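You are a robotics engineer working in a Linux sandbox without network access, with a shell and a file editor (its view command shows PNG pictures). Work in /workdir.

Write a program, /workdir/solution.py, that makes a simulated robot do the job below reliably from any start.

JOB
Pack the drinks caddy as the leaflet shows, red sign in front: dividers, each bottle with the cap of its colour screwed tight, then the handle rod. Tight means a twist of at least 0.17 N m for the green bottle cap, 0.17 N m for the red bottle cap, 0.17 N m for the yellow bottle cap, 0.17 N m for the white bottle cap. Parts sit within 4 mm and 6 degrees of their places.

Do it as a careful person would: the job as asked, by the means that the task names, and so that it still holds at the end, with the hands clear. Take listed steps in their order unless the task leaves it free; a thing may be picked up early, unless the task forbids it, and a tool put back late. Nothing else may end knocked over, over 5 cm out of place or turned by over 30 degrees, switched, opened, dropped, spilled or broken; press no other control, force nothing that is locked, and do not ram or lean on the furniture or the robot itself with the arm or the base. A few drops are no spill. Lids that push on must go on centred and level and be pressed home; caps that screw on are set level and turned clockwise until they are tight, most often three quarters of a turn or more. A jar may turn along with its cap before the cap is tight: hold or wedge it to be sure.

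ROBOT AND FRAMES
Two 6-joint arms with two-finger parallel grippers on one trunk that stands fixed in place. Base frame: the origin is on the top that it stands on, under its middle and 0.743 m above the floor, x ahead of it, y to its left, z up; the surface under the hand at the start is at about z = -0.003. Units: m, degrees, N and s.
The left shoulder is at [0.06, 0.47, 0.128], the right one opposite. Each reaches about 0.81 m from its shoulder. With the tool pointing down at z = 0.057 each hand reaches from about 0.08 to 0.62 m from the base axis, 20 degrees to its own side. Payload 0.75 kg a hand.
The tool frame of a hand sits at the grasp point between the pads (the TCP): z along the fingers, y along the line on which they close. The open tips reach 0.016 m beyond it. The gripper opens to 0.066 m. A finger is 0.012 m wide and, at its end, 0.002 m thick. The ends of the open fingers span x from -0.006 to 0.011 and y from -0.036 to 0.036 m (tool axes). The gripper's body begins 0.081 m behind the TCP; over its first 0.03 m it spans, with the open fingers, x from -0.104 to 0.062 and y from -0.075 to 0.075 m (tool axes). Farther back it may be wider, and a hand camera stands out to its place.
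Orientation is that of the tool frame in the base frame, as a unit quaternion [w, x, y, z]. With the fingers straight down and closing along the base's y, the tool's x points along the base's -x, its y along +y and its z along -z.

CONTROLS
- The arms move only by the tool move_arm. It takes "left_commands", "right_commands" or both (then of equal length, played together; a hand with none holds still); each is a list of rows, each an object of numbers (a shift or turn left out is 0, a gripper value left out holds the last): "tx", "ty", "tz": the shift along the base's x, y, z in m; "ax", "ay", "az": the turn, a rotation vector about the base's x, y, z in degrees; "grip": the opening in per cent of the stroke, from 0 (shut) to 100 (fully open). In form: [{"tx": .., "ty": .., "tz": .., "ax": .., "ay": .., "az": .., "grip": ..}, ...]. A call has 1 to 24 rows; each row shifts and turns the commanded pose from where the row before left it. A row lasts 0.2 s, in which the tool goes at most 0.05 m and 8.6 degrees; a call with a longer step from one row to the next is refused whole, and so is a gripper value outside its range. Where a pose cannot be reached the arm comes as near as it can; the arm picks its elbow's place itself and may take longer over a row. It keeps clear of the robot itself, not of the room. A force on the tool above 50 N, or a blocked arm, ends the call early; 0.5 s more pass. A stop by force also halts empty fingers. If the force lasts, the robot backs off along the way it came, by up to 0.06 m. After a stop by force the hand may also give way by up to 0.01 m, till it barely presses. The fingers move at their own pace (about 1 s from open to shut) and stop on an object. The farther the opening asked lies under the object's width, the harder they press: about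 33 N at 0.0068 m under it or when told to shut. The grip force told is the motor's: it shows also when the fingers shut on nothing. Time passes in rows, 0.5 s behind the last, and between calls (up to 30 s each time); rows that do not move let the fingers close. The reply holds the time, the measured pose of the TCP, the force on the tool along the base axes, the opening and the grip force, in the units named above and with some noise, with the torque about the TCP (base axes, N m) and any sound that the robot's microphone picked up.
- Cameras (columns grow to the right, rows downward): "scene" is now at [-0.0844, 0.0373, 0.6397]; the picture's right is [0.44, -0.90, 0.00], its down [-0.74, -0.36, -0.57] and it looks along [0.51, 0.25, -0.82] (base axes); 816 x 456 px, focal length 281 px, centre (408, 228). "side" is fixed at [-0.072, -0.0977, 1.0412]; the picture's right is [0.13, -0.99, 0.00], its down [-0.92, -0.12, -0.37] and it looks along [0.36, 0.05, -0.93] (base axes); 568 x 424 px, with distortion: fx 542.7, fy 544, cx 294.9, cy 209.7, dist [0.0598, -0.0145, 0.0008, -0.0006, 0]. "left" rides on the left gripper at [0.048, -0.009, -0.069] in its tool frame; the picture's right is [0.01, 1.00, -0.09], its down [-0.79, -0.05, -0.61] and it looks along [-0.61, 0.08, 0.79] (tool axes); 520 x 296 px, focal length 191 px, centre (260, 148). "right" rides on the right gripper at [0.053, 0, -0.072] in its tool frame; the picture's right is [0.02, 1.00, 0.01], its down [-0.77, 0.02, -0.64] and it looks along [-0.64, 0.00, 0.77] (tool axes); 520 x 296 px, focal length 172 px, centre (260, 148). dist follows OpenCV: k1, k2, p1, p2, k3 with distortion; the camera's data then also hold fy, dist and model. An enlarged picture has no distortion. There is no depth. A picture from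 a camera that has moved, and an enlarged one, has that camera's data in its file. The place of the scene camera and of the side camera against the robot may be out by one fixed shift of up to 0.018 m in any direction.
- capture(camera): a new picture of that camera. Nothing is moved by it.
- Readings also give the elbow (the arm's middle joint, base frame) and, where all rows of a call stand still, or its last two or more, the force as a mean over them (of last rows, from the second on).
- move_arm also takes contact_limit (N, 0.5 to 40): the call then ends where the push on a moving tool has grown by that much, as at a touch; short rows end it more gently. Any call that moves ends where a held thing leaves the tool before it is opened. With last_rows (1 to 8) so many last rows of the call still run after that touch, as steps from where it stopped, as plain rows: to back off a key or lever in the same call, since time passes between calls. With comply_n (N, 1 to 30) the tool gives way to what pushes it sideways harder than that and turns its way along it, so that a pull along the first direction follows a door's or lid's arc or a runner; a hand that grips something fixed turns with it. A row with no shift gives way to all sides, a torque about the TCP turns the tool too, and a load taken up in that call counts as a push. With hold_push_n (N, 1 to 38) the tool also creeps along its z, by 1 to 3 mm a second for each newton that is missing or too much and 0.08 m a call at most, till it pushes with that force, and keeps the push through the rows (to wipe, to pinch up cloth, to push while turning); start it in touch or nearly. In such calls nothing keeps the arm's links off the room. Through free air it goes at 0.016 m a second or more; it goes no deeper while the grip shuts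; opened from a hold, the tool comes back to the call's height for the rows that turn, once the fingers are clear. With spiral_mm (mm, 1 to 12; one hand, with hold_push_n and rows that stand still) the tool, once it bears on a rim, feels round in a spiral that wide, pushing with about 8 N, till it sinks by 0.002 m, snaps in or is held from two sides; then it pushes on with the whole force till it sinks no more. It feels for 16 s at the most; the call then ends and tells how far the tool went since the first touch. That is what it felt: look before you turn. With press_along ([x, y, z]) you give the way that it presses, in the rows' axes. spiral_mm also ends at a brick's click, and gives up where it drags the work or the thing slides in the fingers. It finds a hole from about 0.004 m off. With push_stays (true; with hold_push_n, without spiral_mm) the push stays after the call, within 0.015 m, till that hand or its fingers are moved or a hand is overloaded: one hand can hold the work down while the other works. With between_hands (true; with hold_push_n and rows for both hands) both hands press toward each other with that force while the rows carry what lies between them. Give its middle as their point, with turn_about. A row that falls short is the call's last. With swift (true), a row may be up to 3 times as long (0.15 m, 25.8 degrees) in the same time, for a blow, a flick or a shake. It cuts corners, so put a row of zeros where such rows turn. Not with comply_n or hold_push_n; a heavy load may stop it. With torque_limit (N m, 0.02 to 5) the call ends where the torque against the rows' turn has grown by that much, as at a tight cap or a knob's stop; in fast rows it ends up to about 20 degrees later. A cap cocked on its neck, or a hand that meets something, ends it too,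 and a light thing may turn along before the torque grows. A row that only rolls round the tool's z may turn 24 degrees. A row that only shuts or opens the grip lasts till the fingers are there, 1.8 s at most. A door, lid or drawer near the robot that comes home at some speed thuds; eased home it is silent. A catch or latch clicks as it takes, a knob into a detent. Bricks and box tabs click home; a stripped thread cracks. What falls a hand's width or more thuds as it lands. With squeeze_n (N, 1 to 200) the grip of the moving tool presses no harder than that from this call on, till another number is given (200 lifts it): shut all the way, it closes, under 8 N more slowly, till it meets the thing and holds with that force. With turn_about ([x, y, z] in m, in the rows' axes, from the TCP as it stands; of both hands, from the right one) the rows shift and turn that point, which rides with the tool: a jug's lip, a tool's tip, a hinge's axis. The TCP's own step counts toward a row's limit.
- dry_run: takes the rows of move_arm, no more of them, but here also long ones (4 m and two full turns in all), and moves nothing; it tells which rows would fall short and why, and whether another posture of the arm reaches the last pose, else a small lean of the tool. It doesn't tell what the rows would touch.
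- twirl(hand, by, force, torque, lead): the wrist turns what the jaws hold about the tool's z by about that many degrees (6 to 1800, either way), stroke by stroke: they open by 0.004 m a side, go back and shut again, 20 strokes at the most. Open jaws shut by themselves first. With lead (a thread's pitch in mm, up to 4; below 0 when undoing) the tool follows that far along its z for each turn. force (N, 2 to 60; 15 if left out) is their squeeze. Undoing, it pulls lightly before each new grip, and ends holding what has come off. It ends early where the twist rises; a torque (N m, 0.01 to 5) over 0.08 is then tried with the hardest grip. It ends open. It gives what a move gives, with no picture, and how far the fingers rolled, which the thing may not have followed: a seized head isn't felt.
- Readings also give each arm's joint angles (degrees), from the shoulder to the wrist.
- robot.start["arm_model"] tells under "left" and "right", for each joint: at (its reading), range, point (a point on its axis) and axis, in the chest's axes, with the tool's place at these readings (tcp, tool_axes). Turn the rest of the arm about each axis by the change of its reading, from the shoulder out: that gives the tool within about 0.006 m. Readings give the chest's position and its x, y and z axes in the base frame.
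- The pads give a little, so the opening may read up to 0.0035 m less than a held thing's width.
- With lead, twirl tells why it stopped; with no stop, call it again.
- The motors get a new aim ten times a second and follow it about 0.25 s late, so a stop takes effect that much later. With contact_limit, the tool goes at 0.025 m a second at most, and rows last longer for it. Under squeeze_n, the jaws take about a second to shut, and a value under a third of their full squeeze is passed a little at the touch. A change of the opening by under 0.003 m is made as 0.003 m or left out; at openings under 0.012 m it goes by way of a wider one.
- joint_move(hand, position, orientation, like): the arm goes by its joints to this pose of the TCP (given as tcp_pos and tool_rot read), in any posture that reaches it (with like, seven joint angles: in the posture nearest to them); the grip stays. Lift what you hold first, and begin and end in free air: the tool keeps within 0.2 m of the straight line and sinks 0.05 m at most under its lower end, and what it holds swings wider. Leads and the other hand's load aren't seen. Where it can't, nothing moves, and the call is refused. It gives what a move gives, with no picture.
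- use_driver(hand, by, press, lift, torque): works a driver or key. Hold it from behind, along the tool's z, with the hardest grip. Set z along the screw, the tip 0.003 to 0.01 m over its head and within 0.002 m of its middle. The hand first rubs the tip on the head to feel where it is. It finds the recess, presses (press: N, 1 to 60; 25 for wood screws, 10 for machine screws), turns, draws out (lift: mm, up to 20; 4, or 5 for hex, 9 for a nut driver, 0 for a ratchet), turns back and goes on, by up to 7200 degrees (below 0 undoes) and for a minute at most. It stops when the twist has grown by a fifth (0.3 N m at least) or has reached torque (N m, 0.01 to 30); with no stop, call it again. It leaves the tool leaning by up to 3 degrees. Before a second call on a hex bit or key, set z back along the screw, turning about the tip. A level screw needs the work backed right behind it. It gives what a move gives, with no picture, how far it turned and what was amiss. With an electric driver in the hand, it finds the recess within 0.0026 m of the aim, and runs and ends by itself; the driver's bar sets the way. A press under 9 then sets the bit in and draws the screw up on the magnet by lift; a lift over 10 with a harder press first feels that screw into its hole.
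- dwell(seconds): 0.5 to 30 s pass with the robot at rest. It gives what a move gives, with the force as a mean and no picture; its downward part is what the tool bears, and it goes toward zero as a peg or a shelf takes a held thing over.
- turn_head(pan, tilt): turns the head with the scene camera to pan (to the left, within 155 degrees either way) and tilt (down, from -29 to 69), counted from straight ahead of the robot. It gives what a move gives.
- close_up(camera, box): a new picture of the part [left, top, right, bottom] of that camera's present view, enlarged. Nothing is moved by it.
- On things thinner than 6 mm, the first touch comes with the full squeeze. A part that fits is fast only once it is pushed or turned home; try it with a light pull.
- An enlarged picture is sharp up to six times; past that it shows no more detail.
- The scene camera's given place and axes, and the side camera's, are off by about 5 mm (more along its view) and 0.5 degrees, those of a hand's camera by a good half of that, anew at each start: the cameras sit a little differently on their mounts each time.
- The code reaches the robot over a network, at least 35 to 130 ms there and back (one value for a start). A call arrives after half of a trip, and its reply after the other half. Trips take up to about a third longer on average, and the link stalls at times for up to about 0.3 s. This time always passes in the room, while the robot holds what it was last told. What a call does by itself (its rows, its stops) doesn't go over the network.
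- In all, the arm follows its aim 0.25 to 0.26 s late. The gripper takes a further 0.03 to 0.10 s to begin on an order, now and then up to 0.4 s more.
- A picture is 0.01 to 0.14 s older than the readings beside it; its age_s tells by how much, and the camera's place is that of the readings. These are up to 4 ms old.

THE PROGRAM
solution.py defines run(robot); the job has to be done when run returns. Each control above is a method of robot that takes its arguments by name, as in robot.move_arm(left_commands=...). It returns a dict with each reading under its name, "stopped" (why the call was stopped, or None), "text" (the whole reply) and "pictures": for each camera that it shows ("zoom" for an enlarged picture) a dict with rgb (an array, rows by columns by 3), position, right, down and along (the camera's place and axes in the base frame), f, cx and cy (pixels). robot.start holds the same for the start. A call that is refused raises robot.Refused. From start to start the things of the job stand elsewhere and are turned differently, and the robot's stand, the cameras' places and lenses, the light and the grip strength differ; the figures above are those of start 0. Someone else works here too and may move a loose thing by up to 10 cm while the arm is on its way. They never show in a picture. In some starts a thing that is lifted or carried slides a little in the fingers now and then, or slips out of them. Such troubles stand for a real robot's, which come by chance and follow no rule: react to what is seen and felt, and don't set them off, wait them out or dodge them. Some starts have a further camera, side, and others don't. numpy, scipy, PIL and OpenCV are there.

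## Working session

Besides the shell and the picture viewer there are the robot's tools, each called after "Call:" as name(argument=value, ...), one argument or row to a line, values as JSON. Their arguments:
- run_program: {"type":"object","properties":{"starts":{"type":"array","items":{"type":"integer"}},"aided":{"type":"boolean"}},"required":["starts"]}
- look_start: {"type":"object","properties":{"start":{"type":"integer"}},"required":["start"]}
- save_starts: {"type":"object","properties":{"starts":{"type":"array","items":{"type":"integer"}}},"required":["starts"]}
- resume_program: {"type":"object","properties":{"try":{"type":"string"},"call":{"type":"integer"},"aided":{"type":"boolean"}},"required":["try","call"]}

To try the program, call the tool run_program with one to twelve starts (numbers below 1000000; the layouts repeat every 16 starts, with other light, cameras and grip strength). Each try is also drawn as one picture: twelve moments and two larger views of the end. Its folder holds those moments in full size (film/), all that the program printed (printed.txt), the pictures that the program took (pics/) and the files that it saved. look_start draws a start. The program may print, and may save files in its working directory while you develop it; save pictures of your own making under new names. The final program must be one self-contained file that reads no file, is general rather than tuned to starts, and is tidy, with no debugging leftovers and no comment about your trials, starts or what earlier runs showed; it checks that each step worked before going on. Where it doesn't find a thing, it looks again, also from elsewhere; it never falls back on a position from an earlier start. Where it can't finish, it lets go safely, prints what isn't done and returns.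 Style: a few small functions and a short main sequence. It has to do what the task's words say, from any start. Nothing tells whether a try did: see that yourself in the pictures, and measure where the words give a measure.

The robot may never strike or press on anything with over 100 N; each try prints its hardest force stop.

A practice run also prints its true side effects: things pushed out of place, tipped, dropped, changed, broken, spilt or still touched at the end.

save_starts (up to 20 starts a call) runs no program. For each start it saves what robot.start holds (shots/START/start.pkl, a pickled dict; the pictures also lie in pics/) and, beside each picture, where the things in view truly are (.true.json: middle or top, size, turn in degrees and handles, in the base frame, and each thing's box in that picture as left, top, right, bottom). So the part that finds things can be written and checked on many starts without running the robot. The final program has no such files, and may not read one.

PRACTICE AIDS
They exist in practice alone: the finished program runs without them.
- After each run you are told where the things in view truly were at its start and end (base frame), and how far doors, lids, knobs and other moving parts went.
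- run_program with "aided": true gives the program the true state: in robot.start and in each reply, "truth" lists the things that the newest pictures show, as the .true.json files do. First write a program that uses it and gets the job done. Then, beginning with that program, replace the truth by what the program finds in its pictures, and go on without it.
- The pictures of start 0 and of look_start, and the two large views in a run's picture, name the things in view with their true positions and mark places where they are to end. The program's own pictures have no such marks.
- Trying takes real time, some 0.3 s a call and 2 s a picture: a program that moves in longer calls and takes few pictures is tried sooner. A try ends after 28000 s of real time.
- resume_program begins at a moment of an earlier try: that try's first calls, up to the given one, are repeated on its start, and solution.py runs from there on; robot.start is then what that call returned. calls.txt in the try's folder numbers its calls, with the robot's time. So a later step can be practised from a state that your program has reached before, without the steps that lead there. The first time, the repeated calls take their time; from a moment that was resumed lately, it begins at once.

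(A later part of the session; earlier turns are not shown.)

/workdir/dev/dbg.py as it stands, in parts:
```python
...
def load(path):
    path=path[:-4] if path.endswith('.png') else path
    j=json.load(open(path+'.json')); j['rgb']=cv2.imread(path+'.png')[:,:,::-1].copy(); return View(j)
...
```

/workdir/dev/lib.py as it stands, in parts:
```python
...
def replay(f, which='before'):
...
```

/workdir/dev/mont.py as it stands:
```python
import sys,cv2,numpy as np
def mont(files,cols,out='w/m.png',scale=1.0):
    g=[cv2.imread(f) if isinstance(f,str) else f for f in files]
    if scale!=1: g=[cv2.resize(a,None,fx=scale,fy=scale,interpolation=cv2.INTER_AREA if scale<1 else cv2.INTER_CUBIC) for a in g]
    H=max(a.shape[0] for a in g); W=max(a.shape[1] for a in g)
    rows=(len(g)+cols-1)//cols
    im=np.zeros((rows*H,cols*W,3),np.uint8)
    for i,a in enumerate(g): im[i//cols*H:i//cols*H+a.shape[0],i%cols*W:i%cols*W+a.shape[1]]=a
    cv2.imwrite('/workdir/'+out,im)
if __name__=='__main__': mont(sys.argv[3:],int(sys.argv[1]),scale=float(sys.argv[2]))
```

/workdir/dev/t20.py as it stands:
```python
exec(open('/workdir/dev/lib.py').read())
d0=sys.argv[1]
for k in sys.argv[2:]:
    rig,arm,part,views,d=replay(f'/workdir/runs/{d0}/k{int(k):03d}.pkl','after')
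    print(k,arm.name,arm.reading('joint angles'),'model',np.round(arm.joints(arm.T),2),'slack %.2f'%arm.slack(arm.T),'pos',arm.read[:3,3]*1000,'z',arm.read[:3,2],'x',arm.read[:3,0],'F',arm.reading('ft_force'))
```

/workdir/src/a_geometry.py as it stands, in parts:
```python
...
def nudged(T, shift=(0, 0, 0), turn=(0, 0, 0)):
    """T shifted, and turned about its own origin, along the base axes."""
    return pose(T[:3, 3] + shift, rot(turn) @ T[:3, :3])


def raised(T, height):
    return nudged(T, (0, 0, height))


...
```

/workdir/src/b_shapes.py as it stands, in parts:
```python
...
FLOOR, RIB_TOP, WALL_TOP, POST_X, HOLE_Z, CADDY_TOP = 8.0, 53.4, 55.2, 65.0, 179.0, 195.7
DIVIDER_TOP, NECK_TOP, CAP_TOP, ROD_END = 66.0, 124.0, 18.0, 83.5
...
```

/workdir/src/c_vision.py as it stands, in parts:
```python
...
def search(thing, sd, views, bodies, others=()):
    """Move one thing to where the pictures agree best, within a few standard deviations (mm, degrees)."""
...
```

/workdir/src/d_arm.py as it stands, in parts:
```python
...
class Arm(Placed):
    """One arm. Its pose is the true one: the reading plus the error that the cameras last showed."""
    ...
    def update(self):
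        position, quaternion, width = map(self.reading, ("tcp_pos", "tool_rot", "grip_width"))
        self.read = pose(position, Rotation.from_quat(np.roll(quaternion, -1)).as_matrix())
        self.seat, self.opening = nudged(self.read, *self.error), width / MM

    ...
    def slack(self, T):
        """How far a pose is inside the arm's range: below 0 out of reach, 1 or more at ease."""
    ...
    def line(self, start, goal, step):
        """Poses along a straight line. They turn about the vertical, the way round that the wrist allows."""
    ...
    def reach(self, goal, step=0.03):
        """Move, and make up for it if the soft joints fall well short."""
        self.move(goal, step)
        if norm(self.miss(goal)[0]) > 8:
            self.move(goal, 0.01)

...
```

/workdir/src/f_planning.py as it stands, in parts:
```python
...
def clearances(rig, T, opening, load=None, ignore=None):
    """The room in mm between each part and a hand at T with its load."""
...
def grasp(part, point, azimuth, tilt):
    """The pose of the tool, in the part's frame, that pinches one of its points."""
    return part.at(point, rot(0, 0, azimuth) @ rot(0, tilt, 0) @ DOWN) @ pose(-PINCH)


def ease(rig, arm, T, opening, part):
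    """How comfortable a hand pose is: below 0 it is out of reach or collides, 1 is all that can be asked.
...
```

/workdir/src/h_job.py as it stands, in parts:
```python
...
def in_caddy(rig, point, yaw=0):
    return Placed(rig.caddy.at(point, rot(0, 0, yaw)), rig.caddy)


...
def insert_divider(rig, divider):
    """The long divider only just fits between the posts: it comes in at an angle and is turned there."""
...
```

```bash
cd /workdir; sed -n '38,53p' runs/031_start2/calls.txt | tr '\n' ';'; echo; sed 's/  */ /g' runs/031_start2/log.txt | sed -n '15,24p;34,42p' | cut -c1-330; python3 dev/t20.py 031_start2 5 7 9; cd runs/031_start2; python3 ../../dev/mont.py 2 0.75 v00[6789]* v07[0234]*
```

```text
38 56.8 s close_up;39 58.4 s move_arm;40 59.4 s move_arm;41 60.1 s move_arm;42 60.9 s move_arm;43 61.7 s move_arm;44 62.5 s move_arm;45 63.3 s move_arm;46 65.1 s move_arm;47 66.6 s move_arm;48 67.6 s move_arm;49 70.6 s move_arm;50 71.6 s move_arm;51 72.4 s move_arm;52 73.8 s move_arm;53 73.8 s close_up;
 #26 feed True -0.3,-0.3,-21.0 F2.1 | -0.4,-0.4,-16.2 F2.4 | 0.3,0.3,-8.6 F1.7 | 1.4,-0.6,-3.6 F2.1 | 0.4,0.1,-0.6 F2.0 turn [-0.4 0.08 -0. ]
grip 8.8
#33 v7 look right caddy 0.70 load 0.70 est [ 0. 0. 98.86 0. ] true [ -0. 0. 107. 0.] tilt 7 corr [-2.43 2.12 1.4 ] [-0.47 -0.69 0.15] 2s
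 #36 feed True -0.1,6.0,-7.2 F-1.2 | -0.3,3.1,-2.7 F-1.3 | 0.2,-0.8,0.7 F-0.9 turn [-0.18 -0.08 0.13]
#38 v9 look right caddy 0.72 load 0.72 est [ 0. 0. 98.86 0. ] true [ 0. 0. 100. 0.] tilt 1 corr [ 0.05 0.48 -0.1 ] [-0.07 0.38 0.23] 2s
 #45 feed False 0.6,0.5,-16.6 F-1.5 | -0.3,-0.7,-15.9 F-1.2 | -0.6,0.4,-12.9 F-0.5 | 0.4,-0.3,-9.9 F-0.4 | -0.7,-0.5,-9.7 F-0.5 | 0.7,-1.9,-8.6 F2.5 | 0.7,-3.1,-8.9 F8.2 turn [-0.55 0.25 -0.14]
 #47 MOVED caddy -4 -28 11 4 11
 #48 MOVED caddy 1 -13 -6 0 -7
 #49 MOVED caddy 1 -7 -5 0 -4
#53 v10 caddy [183.79 -87.93 7.29] -85.0 moved [ -1.21 -47.93 0.17] [-0.43 -0.24 4.98] ([0.179, -0.084, 0.089], -85.0)
grip 8.5
#74 v15 look right caddy 0.72 load 0.72 est [ 0. 0. 98.86 0. ] true [ 0. 0. 99. 0.] tilt 1 corr [-1.87 -1.59 0.22] [ 0.45 -0.26 0.18] 2s
 #81 feed True 1.4,0.1,-25.2 F-3.1 | 1.0,0.3,-22.6 F0.2 | -0.1,-0.5,-19.0 F0.8 | -0.3,0.5,-13.9 F0.5 | 0.6,-0.3,-7.8 F-0.1 | 0.8,1.4,-2.2 F-0.9 | 0.9,0.7,0.7 F0.2 turn [ 0.11 -0.2 -0.33]
#83 v17 look right caddy 0.71 load 0.71 est [ 0. 0. 98.86 0. ] true [ 0. 0. 100. 0.] tilt 1 corr [ 0.68 -0.41 -0.24] [0.16 0.01 0.06] 2s
 #88 feed False -0.6,-0.8,-16.1 F-0.6 | -1.0,-0.4,-12.0 F-0.8 | -1.5,-1.1,-11.1 F-0.7 | 0.5,0.1,-8.2 F0.4 | 1.2,-1.8,-7.4 F10.2 turn [-0.25 0.09 -0.2 ]
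 #89 MOVED caddy 0 4 0 1 0
 #90 MOVED caddy 0 -21 6 1 6
 #91 MOVED caddy 0 -10 -6 0 -6
#96 v18 caddy [186.56 -65.87 7.07] -88.8 moved [ 1.56 -25.87 -0.32] [-0.48 -0.21 1.25] ([0.181, -0.062, 0.089], -88.0)
5 right [68.1  2.4  0.  90.7  1.  85.6 62.6] model [ 0.77  0.88 85.54 62.69] slack 2.48 pos [ 197.1 -119.5  209.3] z [-0.01  0.03 -1.  ] x [-1.   -0.09  0.  ] F [2.3 7.3 1.5]
7 right [72.1  5.1  0.  83.6  0.2 88.7 70.1] model [ 0.81  0.2  88.64 70.12] slack 2.49 pos [180.8 -93.6 229. ] z [ 0.01  0.05 -1.  ] x [-1.   -0.03 -0.01] F [ 0.1 -0.6 -0.5]
9 right [69.7  0.3  0.  96.3  4.1 74.2 67.7] model [ 0.74  4.06 74.14 67.74] slack 2.40 pos [182.8 -98.4 196.7] z [-0.01  0.18 -0.98] x [-1.   -0.02  0.  ] F [ 2.6  8.9 -0.9]
```

View /workdir/w/m.png

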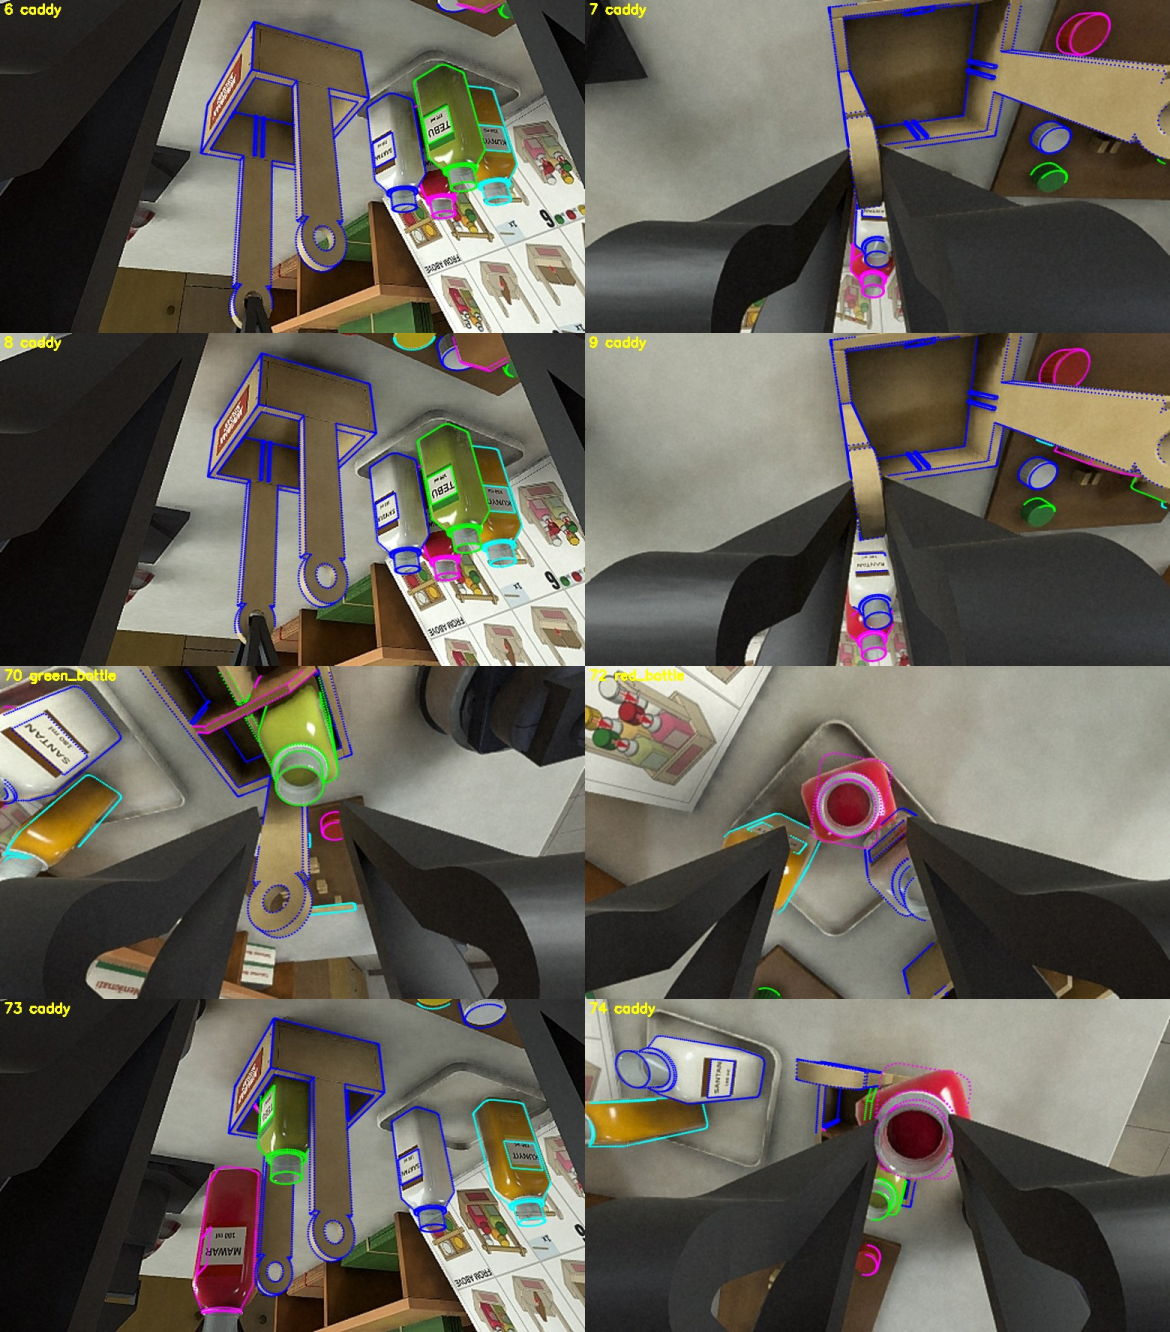

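```bash
cd /workdir; sed -n '175,188p' runs/031_start3/calls.txt | tr '\n' ';'; echo; sed 's/  */ /g' runs/031_start3/log.txt | sed -n '67,72p;77,80p' | cut -c1-330; python3 dev/t20.py 031_start3 36 42 47 49 51; cd runs/031_start3; python3 ../../dev/mont.py 2 0.75 v04[6789]* ../031_start1/v23[5678]*
```

```text
175 181.6 s move_arm;176 182.6 s move_arm;177 182.7 s close_up;178 184.9 s move_arm;179 193.3 s move_arm;180 195.3 s move_arm;181 199.2 s move_arm;182 200.7 s move_arm;183 200.8 s close_up;184 200.8 s close_up;185 203.3 s move_arm;186 204.1 s move_arm;187 204.8 s move_arm;188 205.6 s move_arm;
 #182 MOVED caddy 1 -55 0 -3 0
#184 v47 look left caddy 0.60 load 0.60 est [-76.72 22.43 142.54 89.5 ] true [-77.83 22.3 142. -90. ] tilt 5 corr [-7.02 56.71 18.88] [-0.02 0.97 -0.13] 2s
 #185 MOVED caddy 2 -16 0 -1 0
 #214 MOVED caddy 0 -4 1 1 0
 #214 feed False -28.5,-57.2,-6.4 F1.0 | -28.5,-57.1,-6.4 F1.4 | -28.5,-57.3,-6.3 F1.2 | -28.3,-57.0,-5.9 F1.6 | -28.3,-57.3,-5.7 F1.6 | -28.1,-57.2,-4.5 F2.1 | -28.1,-57.4,-4.3 F1.5 | -28.3,-57.3,-3.4 F1.5 | -28.1,-57.3,-3.3 F2.8 | -28.0,-55.8,-2.8 F1.5 | -27.9,-56.5,2.4 F2.2 | -28.4,-55.4,-0.7 F1.6 | -28.5,-55.4,-0.8 F1.0 | -2
#216 v49 look left caddy 0.60 load 0.66 est [-77.02 26.42 122.9 -89.95] true [-77. 27.33 122. -90. ] tilt 2 corr [ 1.95 2.01 -14.16] [ 0.3 -1.02 -0.26] 2s
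 #246 feed False -28.4,-77.0,-19.6 F-2.2 | -28.4,-76.8,-19.6 F2.6 | -28.1,-75.3,-18.5 F2.1 | -28.0,-75.3,-18.5 F1.9 | -27.9,-75.2,-18.5 F1.1 | -26.3,-74.0,-18.2 F2.1 | -25.6,-73.8,-14.9 F1.9 | -23.3,-72.5,-16.3 F0.1 | -23.2,-72.5,-16.3 F1.0 | -23.2,-72.4,-16.3 F1.1 | -22.8,-71.2,-15.6 F2.7 | -21.5,-70.7,-15.5 F1.6 | -21.0,-69.7,
#248 v51 look left caddy 0.63 load 0.71 est [-77.64 12.06 112.26 89.67] true [-77.23 12.65 112. -90. ] tilt 2 corr [ 0.25 -0.13 0.78] [-0.34 -0.57 -0.19] 1s
 #248 feed True turn [-0.51 2.21 0.32]
#250 v53 look left caddy 0.63 load 0.70 est [-77.77 11.97 112.34 89.58] true [-77.23 12.65 112. -90. ] tilt 2 corr [ 0.09 -0.06 -0.07] [-0.02 0.01 -0. ] 2s
36 left [ 86.3  35.7   0.   50.6 -17.   92.4 -99.2] model [ 0.94 16.89 92.36 99.15] slack 0.72 pos [152.3 -52.  165.1] z [ 0.29 -0.   -0.96] x [ 0.95 -0.08  0.29] F [  1.6 -14.8   2. ]
42 left [ 85.9  34.6   0.   62.1 -15.3  80.6 -95.4] model [ 0.9  15.26 80.52 95.33] slack 1.26 pos [148.9 -52.5 113.6] z [ 0.26 -0.03 -0.96] x [ 0.96 -0.06  0.26] F [0.5 0.  2.7]
47 left [ 67.7  40.4   0.   39.8   4.3 100.3  64.5] model [  0.97  -4.29 100.28 -64.59] slack 0.26 pos [248.8 -29.6 170.4] z [-0.07 -0.02 -1.  ] x [-1.    0.07  0.07] F [-4.7 14.6 -5.2]
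49 left [ 67.3  54.6   0.   16.8   6.4 110.2  66. ] model [  1.    -6.41 110.03 -66.  ] slack -0.23 pos [255.6 -52.3 150.3] z [-0.11 -0.01 -0.99] x [-0.99  0.06  0.11] F [ 1.8 -2.8  1.2]
51 left [ 69.5  58.    0.   12.5   7.2 109.9  68.8] model [  1.    -7.16 109.94 -68.89] slack -0.25 pos [236.1 -69.4 138.7] z [-0.11 -0.03 -0.99] x [-0.99  0.06  0.11] F [0.  3.4 2.3]
```

View /workdir/w/m.png

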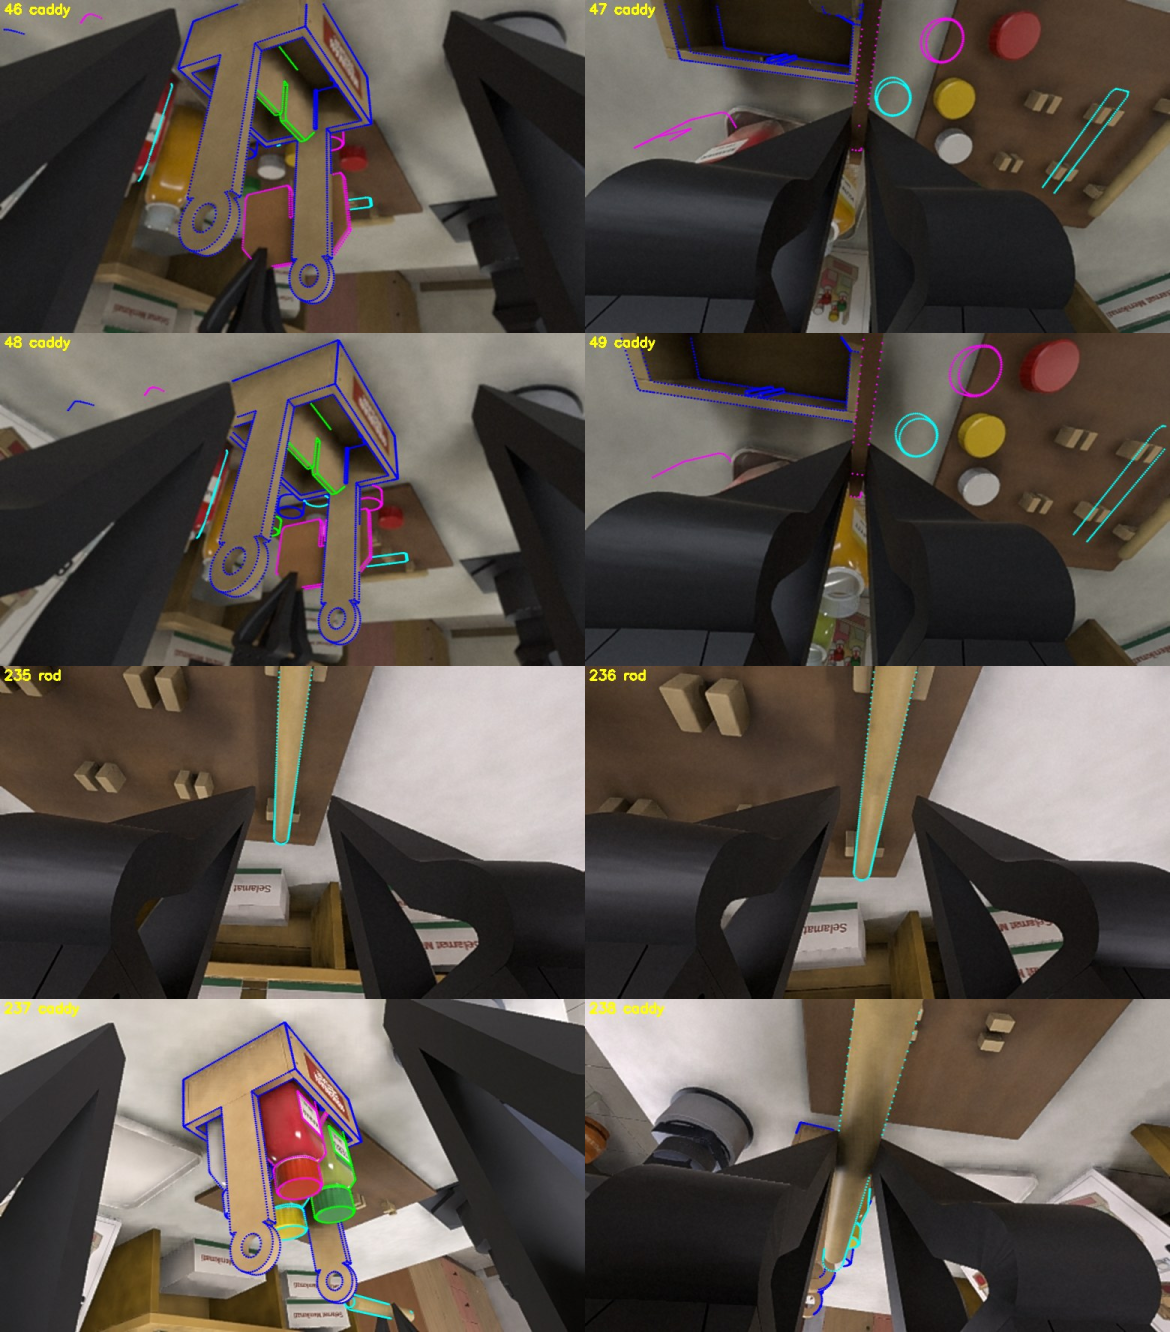

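```bash
cd /workdir; cat > dev/t21.py <<'E'
exec(open('/workdir/dev/lib.py').read())
rig,arm,part,views,d=replay(f'/workdir/runs/031_start3/k044.pkl','after')
def send(self,rows):
    T=self.read
    for r in rows: T=nudged(T,r[0],r[1])
    self.read=T; self.seat=nudged(T,*self.error)
Arm.send=send
_m=Arm.move
def move(self,goal,*a):
    ps=self.line(self.T,goal,0.02)
    print('to',goal[:3,3]*1000,'x',goal[:3,0],'room',[int(clearances(rig,T,4,self.load).min()) for T in ps],'slack',np.array([self.slack(T) for T in ps]).min().round(2))
    _m(self,goal,*a)
Arm.move=move
behold=lambda *a,**k:None
def enter(*a): raise SystemExit
arm.reach(raised(arm.T,0.02))
t=time.time()
try: insert_divider(rig,arm.load)
finally: print(time.time()-t)
E
python3 dev/t21.py; python3 - <<'E'
import re,glob,numpy as np
out=[]
for f in sorted(glob.glob('/workdir/runs/0[23]*/log.txt')):
    g=False
    for l in open(f):
        if l.startswith('grip'): g=True
        m=re.search(r'look (\w+) .*load.*corr \[(.*?)\] \[(.*?)\]',l)
        if m and g: out.append((round(np.linalg.norm(list(map(float,m[2].split())))),f[14:24],m[1][0])); g=False
print(len(out),sorted(out)[-14:],np.percentile([o[0] for o in out],[50,75,90]))
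E
```

```text
to [149.14 -41.77 123.77] x [0.98 0.   0.18] room [-1, -1, 0] slack 1.36
to [149.14 -41.77 192.14] x [0.98 0.   0.18] room [0, 0, 0, 14, 29] slack 0.66
to [149.14  58.23 192.14] x [0.98 0.   0.18] room [29, 22, 14, 3, -3, 1, 6] slack 0.66
to [ 82.69 -25.03 182.56] x [-0.99 -0.01  0.14] room [6, 6, 8, 8, 6, 6, 9, 13, 18, 20, 24, 26, 29, 30, 30, 30, 30, 30, 30, 30, 30, 30, 30, 30] slack 0.3
to [192.69 -25.03 182.56] x [-0.99 -0.01  0.14] room [30, 30, 23, 19, 19, 20, 20] slack 0.59
to [199.62 -29.03 182.56] x [-0.99 -0.01  0.14] room [20, 20] slack 0.44
to [206.55 -33.03 182.56] x [-0.99 -0.01  0.14] room [20, 20] slack 0.29
to [213.48 -37.03 182.56] x [-0.99 -0.01  0.14] room [20, 20] slack 0.15
to [219.97 -40.78 182.56] x [-0.99 -0.01  0.14] room [20, 20] slack 0.0
4.676178216934204
63 [(8, '031_start1', 'l'), (8, '031_start2', 'r'), (9, '024_start4', 'l'), (9, '030_start4', 'l'), (11, '021_start2', 'l'), (11, '021_start2', 'r'), (11, '031_start1', 'l'), (11, '031_start3', 'l'), (12, '021_start0', 'r'), (13, '029_start4', 'l'), (17, '024_start0', 'l'), (20, '031_start0', 'l'), (33, '024_start2', 'l'), (40, '021_start2', 'l')] [ 5.  8. 11.]
```

```bash
cd /workdir; cat > dev/t22.py <<'E'
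exec(open('/workdir/dev/lib.py').read())
rig,arm,divider,views,d=replay(f'/workdir/runs/031_start0/k011.pkl','after')
print(arm.error)
places = [in_caddy(rig, (0, 0, FLOOR + 24), yaw) for yaw in (0, 180)]
for az in (0,180):
  for x in (-24,-13,13,24):
    s=''
    for tilt in (-24,-16,-8,0,8,16,24):
        h=grasp(divider,(x,0,DIVIDER_TOP-9),az,tilt)
        p=max(places,key=lambda p:(p.T@h)[1,0]); T=p.T@h
        s+=f' | {ease(rig,arm,divider.T@h,19,divider):.1f} {arm.slack(raised(T,.08)):.1f} {clearances(rig,T,13,ignore=divider).min():.0f}'
    print(az,x,s)
E
python3 dev/t22.py
```

```text
[[ 0.01  0.03 -0.  ]
 [ 0.29  0.01 -1.21]]
0 -24  | 1.0 2.1 -14 | 1.0 1.3 -13 | 1.0 0.6 -9 | 1.0 -0.2 -10 | 1.0 -0.8 -7 | 1.0 -1.5 -10 | 1.0 -2.0 -7
0 -13  | 1.0 1.8 -14 | 1.0 1.0 -7 | 1.0 0.3 -9 | 1.0 -0.4 -9 | 1.0 -1.1 1 | 1.0 -1.7 -7 | 1.0 -2.3 -11
0 13  | 1.0 1.2 -8 | 1.0 0.4 -7 | 1.0 -0.3 0 | 1.0 -1.1 11 | 1.0 -1.8 -4 | 1.0 -2.4 -14 | 1.0 -3.0 -14
0 24  | 1.0 0.9 -7 | 1.0 0.1 -3 | 1.0 -0.6 11 | 1.0 -1.3 0 | 1.0 -2.0 -13 | 1.0 -2.7 -14 | 1.0 -3.3 -14
180 -24  | 1.0 0.9 -7 | 1.0 0.1 -3 | 1.0 -0.6 11 | 1.0 -1.3 0 | 1.0 -2.0 -13 | 1.0 -2.7 -14 | 1.0 -3.3 -14
180 -13  | 1.0 1.2 -8 | 1.0 0.4 -7 | 1.0 -0.3 0 | 1.0 -1.1 11 | 1.0 -1.8 -4 | 1.0 -2.4 -14 | 1.0 -3.0 -14
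180 13  | 1.0 1.8 -14 | 1.0 1.0 -7 | 1.0 0.3 -9 | 1.0 -0.4 -9 | 1.0 -1.1 1 | 1.0 -1.7 -7 | 1.0 -2.3 -11
180 24  | 1.0 2.1 -14 | 1.0 1.3 -13 | 1.0 0.6 -9 | 1.0 -0.2 -10 | 1.0 -0.8 -7 | 1.0 -1.5 -10 | 1.0 -2.0 -7
```

```bash
cd /workdir; for f in runs/02[0-4]_start2/log.txt; do echo $f; grep -B3 -A2 "MOVED.* cap" $f | sed 's/  */ /g' | cut -c1-130 | head -14; done; grep -h "MOVED" runs/02*/log.txt runs/031*/log.txt | awk '{ if (($(NF-4))^2+($(NF-3))^2>900 && ($(NF-2))^2<4) print }' | head -20
```

```text
runs/020_start2/log.txt
runs/021_start2/log.txt
runs/022_start2/log.txt
runs/023_start2/log.txt
runs/024_start2/log.txt
Stopped: giving up on the short divider. Not done: insert divider (short divider), insert bottle (green bottle), insert bottle (re
 #254 MOVED caddy -76 334 27 71 2
 #254 MOVED rod -2 3 0 0 0
 #254 MOVED green cap -29 29 0 0 0
 #254 MOVED red cap -3 3 0 0 0
 #254 MOVED yellow cap -2 3 0 0 0
 #254 MOVED white cap -2 3 0 0 0
 #254 MOVED green bottle 0 -6 0 2 0
 #254 MOVED red bottle 1 -5 0 0 0
   #134 MOVED caddy 3 -79 0 3 0
   #155 MOVED green bottle 70 -72 0 30 0
   #155 MOVED red bottle 57 -52 0 19 0
   #155 MOVED yellow bottle 50 -38 0 7 0
   #155 MOVED white bottle 68 -79 0 14 0
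   #165 MOVED green bottle 16 -49 0 4 1
   #165 MOVED red bottle 11 -29 0 -13 1
   #165 MOVED yellow bottle 14 -43 0 3 0
   #254 MOVED green cap -29 29 0 0 0
   #919 MOVED caddy -38 -65 0 5 0
   #182 MOVED caddy 1 -55 0 -3 0
```

```bash
cd /workdir; grep -l "#919 MOVED" runs/*/log.txt; grep -n "Trouble" runs/01[0-9]*/log.txt runs/02[0-4]*/log.txt 2>/dev/null | grep -v "go in\|get round\|stuck" | cut -c6-110 | head -20; python3 - <<'E'
import pickle,glob,numpy as np,json
T={}
for f in glob.glob(f'/workdir/shots/2/pics/*.true.json'):
    d=json.load(open(f)); d=d if isinstance(d,list) else d['things']; T.update({t['name']:t for t in d})
for run in sorted(glob.glob('/workdir/runs/0[23]*_start2')):
    was={k:np.array(t['centre']) for k,t in T.items() if 'centre' in t}
    for f in sorted(glob.glob(run+'/k*.pkl'))[:45]:
        d=pickle.load(open(f,'rb'))
        for t in d['truth'] or []:
            if 'cap' in t['name'] and np.linalg.norm(np.array(t['centre'])-was[t['name']])>0.02:
                print(f[14:],d['args'][:2],t['name'],was[t['name']],t['centre']); was[t['name']]=np.array(t['centre'])
E
```

```text
runs/024_start4/log.txt
012_start0/log.txt:110:    raise Trouble(f"the fingers missed the {part.name}")
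012_start0/log.txt:111:<run_path>.Trouble: the fingers missed the green bottle
012_start1/log.txt:106:    raise Trouble(f"the {self.name} arm was stopped: {stopped}")
012_start1/log.txt:107:<run_path>.Trouble: the left arm was stopped: stopped in row 9 (left hand): the fo
012_start6/log.txt:109:    raise Trouble(f"the fingers missed the {part.name}")
012_start6/log.txt:110:<run_path>.Trouble: the fingers missed the green bottle
012_start9/log.txt:111:    raise Trouble(f"the fingers missed the {part.name}")
012_start9/log.txt:112:<run_path>.Trouble: the fingers missed the green bottle
018_start0/log.txt:131:    raise Trouble(f"the {self.name} arm was stopped: {stopped}")
018_start0/log.txt:132:<run_path>.Trouble: the right arm was stopped: stopped in row 4 (right hand): the 
020_start0/log.txt:106:    raise Trouble(f"the {self.name} arm was stopped: {stopped}")
020_start0/log.txt:107:<run_path>.Trouble: the right arm was stopped: stopped in row 6 (right hand): the 
020_start2/log.txt:70:    raise Trouble(f"the fingers missed the {part.name}")
020_start2/log.txt:71:<run_path>.Trouble: the fingers missed the green bottle
020_start4/log.txt:58:    raise Trouble("the caddy is not where it was")
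020_start4/log.txt:59:<run_path>.Trouble: the caddy is not where it was
021_start0/log.txt:101:    raise Trouble("the caddy is not where it was")
021_start0/log.txt:102:<run_path>.Trouble: the caddy is not where it was
021_start2/log.txt:191:    raise Trouble(f"the {part.name} is not where it was")
021_start2/log.txt:192:<run_path>.Trouble: the white cap is not where it was
022_start2/k002.pkl ('right', 'green bottle') green bottle cap [0.336 0.138 0.01 ] [0.143, -0.035, 0.124]
022_start2/k002.pkl ('right', 'green bottle') red bottle cap [0.164 0.118 0.01 ] [0.151, -0.098, 0.124]
023_start2/k002.pkl ('right', 'green bottle') green bottle cap [0.336 0.138 0.01 ] [0.142, -0.036, 0.118]
023_start2/k002.pkl ('right', 'green bottle') red bottle cap [0.164 0.118 0.01 ] [0.151, -0.098, 0.118]
```

```bash
cd /workdir; sed -n '168,181p' runs/021_start2/log.txt | sed 's/  */ /g' | cut -c1-170; ls runs/021_start2/v*cap* | tail -3;  python3 dev/mont.py 2 0.7 $(ls runs/021_start2/v*cap* | tail -2); grep -B4 "#919 MOVED" runs/024_start4/log.txt | cut -c1-120
```

```text
#514 v101 look left yellow bottle 0.56 load 0.64 est [-27.21 68.76 182.97 72.83] true [-252.95 52.21 20. 45. ] tilt 0 corr [39.25 3.12 6.88] [ -2.05 -10.07 -1.28] 3s
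 #521 feed True -10.7,-2.1,-34.6 F0.7 | -1.9,-1.2,-32.1 F-2.9 | -0.7,-0.6,-29.2 F2.2 | 0.7,0.8,-23.0 F-2.1 | 1.3,0.3,-4.8 F3.2 | 1.9,1.1,-1.7 F3.1 | 0.8,-0.3,1.3 F2.1 tur
#523 v103 look left yellow bottle 0.55 load 0.62 est [-25.27 35.45 154.62 75.17] true [-252.95 52.21 20. 45. ] tilt 0 corr [10.03 -4.8 -3.19] [4.21 4.17 0.14] 3s
 #525 feed True -3.9,-0.0,-4.1 F1.9 | -0.8,-0.5,-0.8 F2.1 turn [-0.02 0.17 0.14]
#527 v105 look left yellow bottle 0.76 load 0.75 est [-28.94 31.23 143.54 73.25] true [-252.95 52.21 20. 45. ] tilt 0 corr [ 3.81 -3.21 -4.32] [ 1.99 5.81 -1.01] 2s
 #534 feed False 1.1,0.4,-19.1 F2.1 | -0.3,0.6,-18.4 F3.2 | -0.2,-0.2,-13.9 F0.9 | -0.2,-0.1,-13.5 F-0.1 | -0.3,0.1,-10.5 F2.2 | 0.2,-0.6,-5.6 F1.6 | -0.6,0.1,-5.2 F7.0 t
DESC False
#536 v107 look left yellow bottle 0.80 load 0.79 est [-30.03 29. 126.67 71.1 ] true [-252.95 52.21 20. 45. ] tilt 0 corr [ 0.49 -0.58 0.23] [-0.09 0.32 -0.05] 2s
cap on bottle [ -0.06 -0.62 109.29] [-1.53 0.78 75.35]
CHECKPOINT yellowcap 545 time 624.1
choose white cap 0.41 left at [ 0. 0. 13.05] z [-0. -0.5 -0.87] x [ 0.52 0.68 -0.51] 0.2s
#550 v108 look left white cap 0.12 corr [-2.68 -4.34 -4.84] [-1.74 1.38 -0.14] 1s
Traceback (most recent call last):
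 File "solution.py", line 1218, in run
runs/021_start2/v098_yellow_cap.jpg
runs/021_start2/v099_yellow_cap.jpg
runs/021_start2/v108_white_cap.jpg
   #914 MOVED green bottle -2 -4 0 11 -2
   #915 MOVED caddy 4 16 0 5 0
grip 29.2
Trouble: the fingers missed the green cap.
   #919 MOVED caddy -38 -65 0 5 0
```

View /workdir/w/m.png

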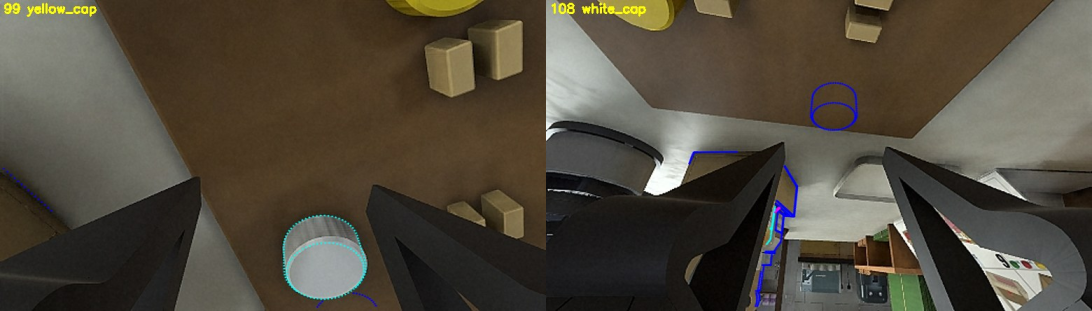

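```bash
cd /workdir; python3 - <<'E'
import json,glob
d=json.load(open('shots/0/pics/000_scene.true.json')) if glob.glob('shots/0/pics/000_scene.true.json') else json.load(open(glob.glob('shots/0/pics/*scene*.true.json')[0]))
print(type(d), d.keys() if isinstance(d,dict) else '')
d=d if isinstance(d,list) else d['things']
print({k for t in d for k in t}); print([t['name'] for t in d]); print(d[0])
E
ls start0/pics; python3 -c "
import cv2
im=cv2.imread('/workdir/start0/pics/000_side.png'); print(im.shape); cv2.imwrite('/workdir/w/m.png',cv2.resize(im,None,fx=1.7,fy=1.7,interpolation=cv2.INTER_CUBIC))"
```

```text
<class 'dict'> dict_keys(['time_s', 'things'])
{'centre', 'size', 'name', 'box', 'foot_top_z', 'yaw', 'tilt'}
['drinks caddy', 'long pale divider', 'short dark divider', 'cane juice bottle', 'rose drink bottle', 'turmeric drink bottle', 'coconut milk bottle', 'handle rod', 'green bottle cap', 'red bottle cap', 'yellow bottle cap', 'white bottle cap', 'divider board', 'bottle tray', 'packed snack box', 'packed snack box']
{'name': 'drinks caddy', 'centre': [0.231, -0.067, 0.096], 'size': [0.141, 0.117, 0.198], 'yaw': -118.0, 'tilt': 0, 'foot_top_z': [-0.003, 0.195], 'box': [463, 231, 570, 341]}
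000_left.json
000_left.png
000_right.json
000_right.png
000_scene.json
000_scene.png
000_side.json
000_side.png
(424, 568, 3)
```

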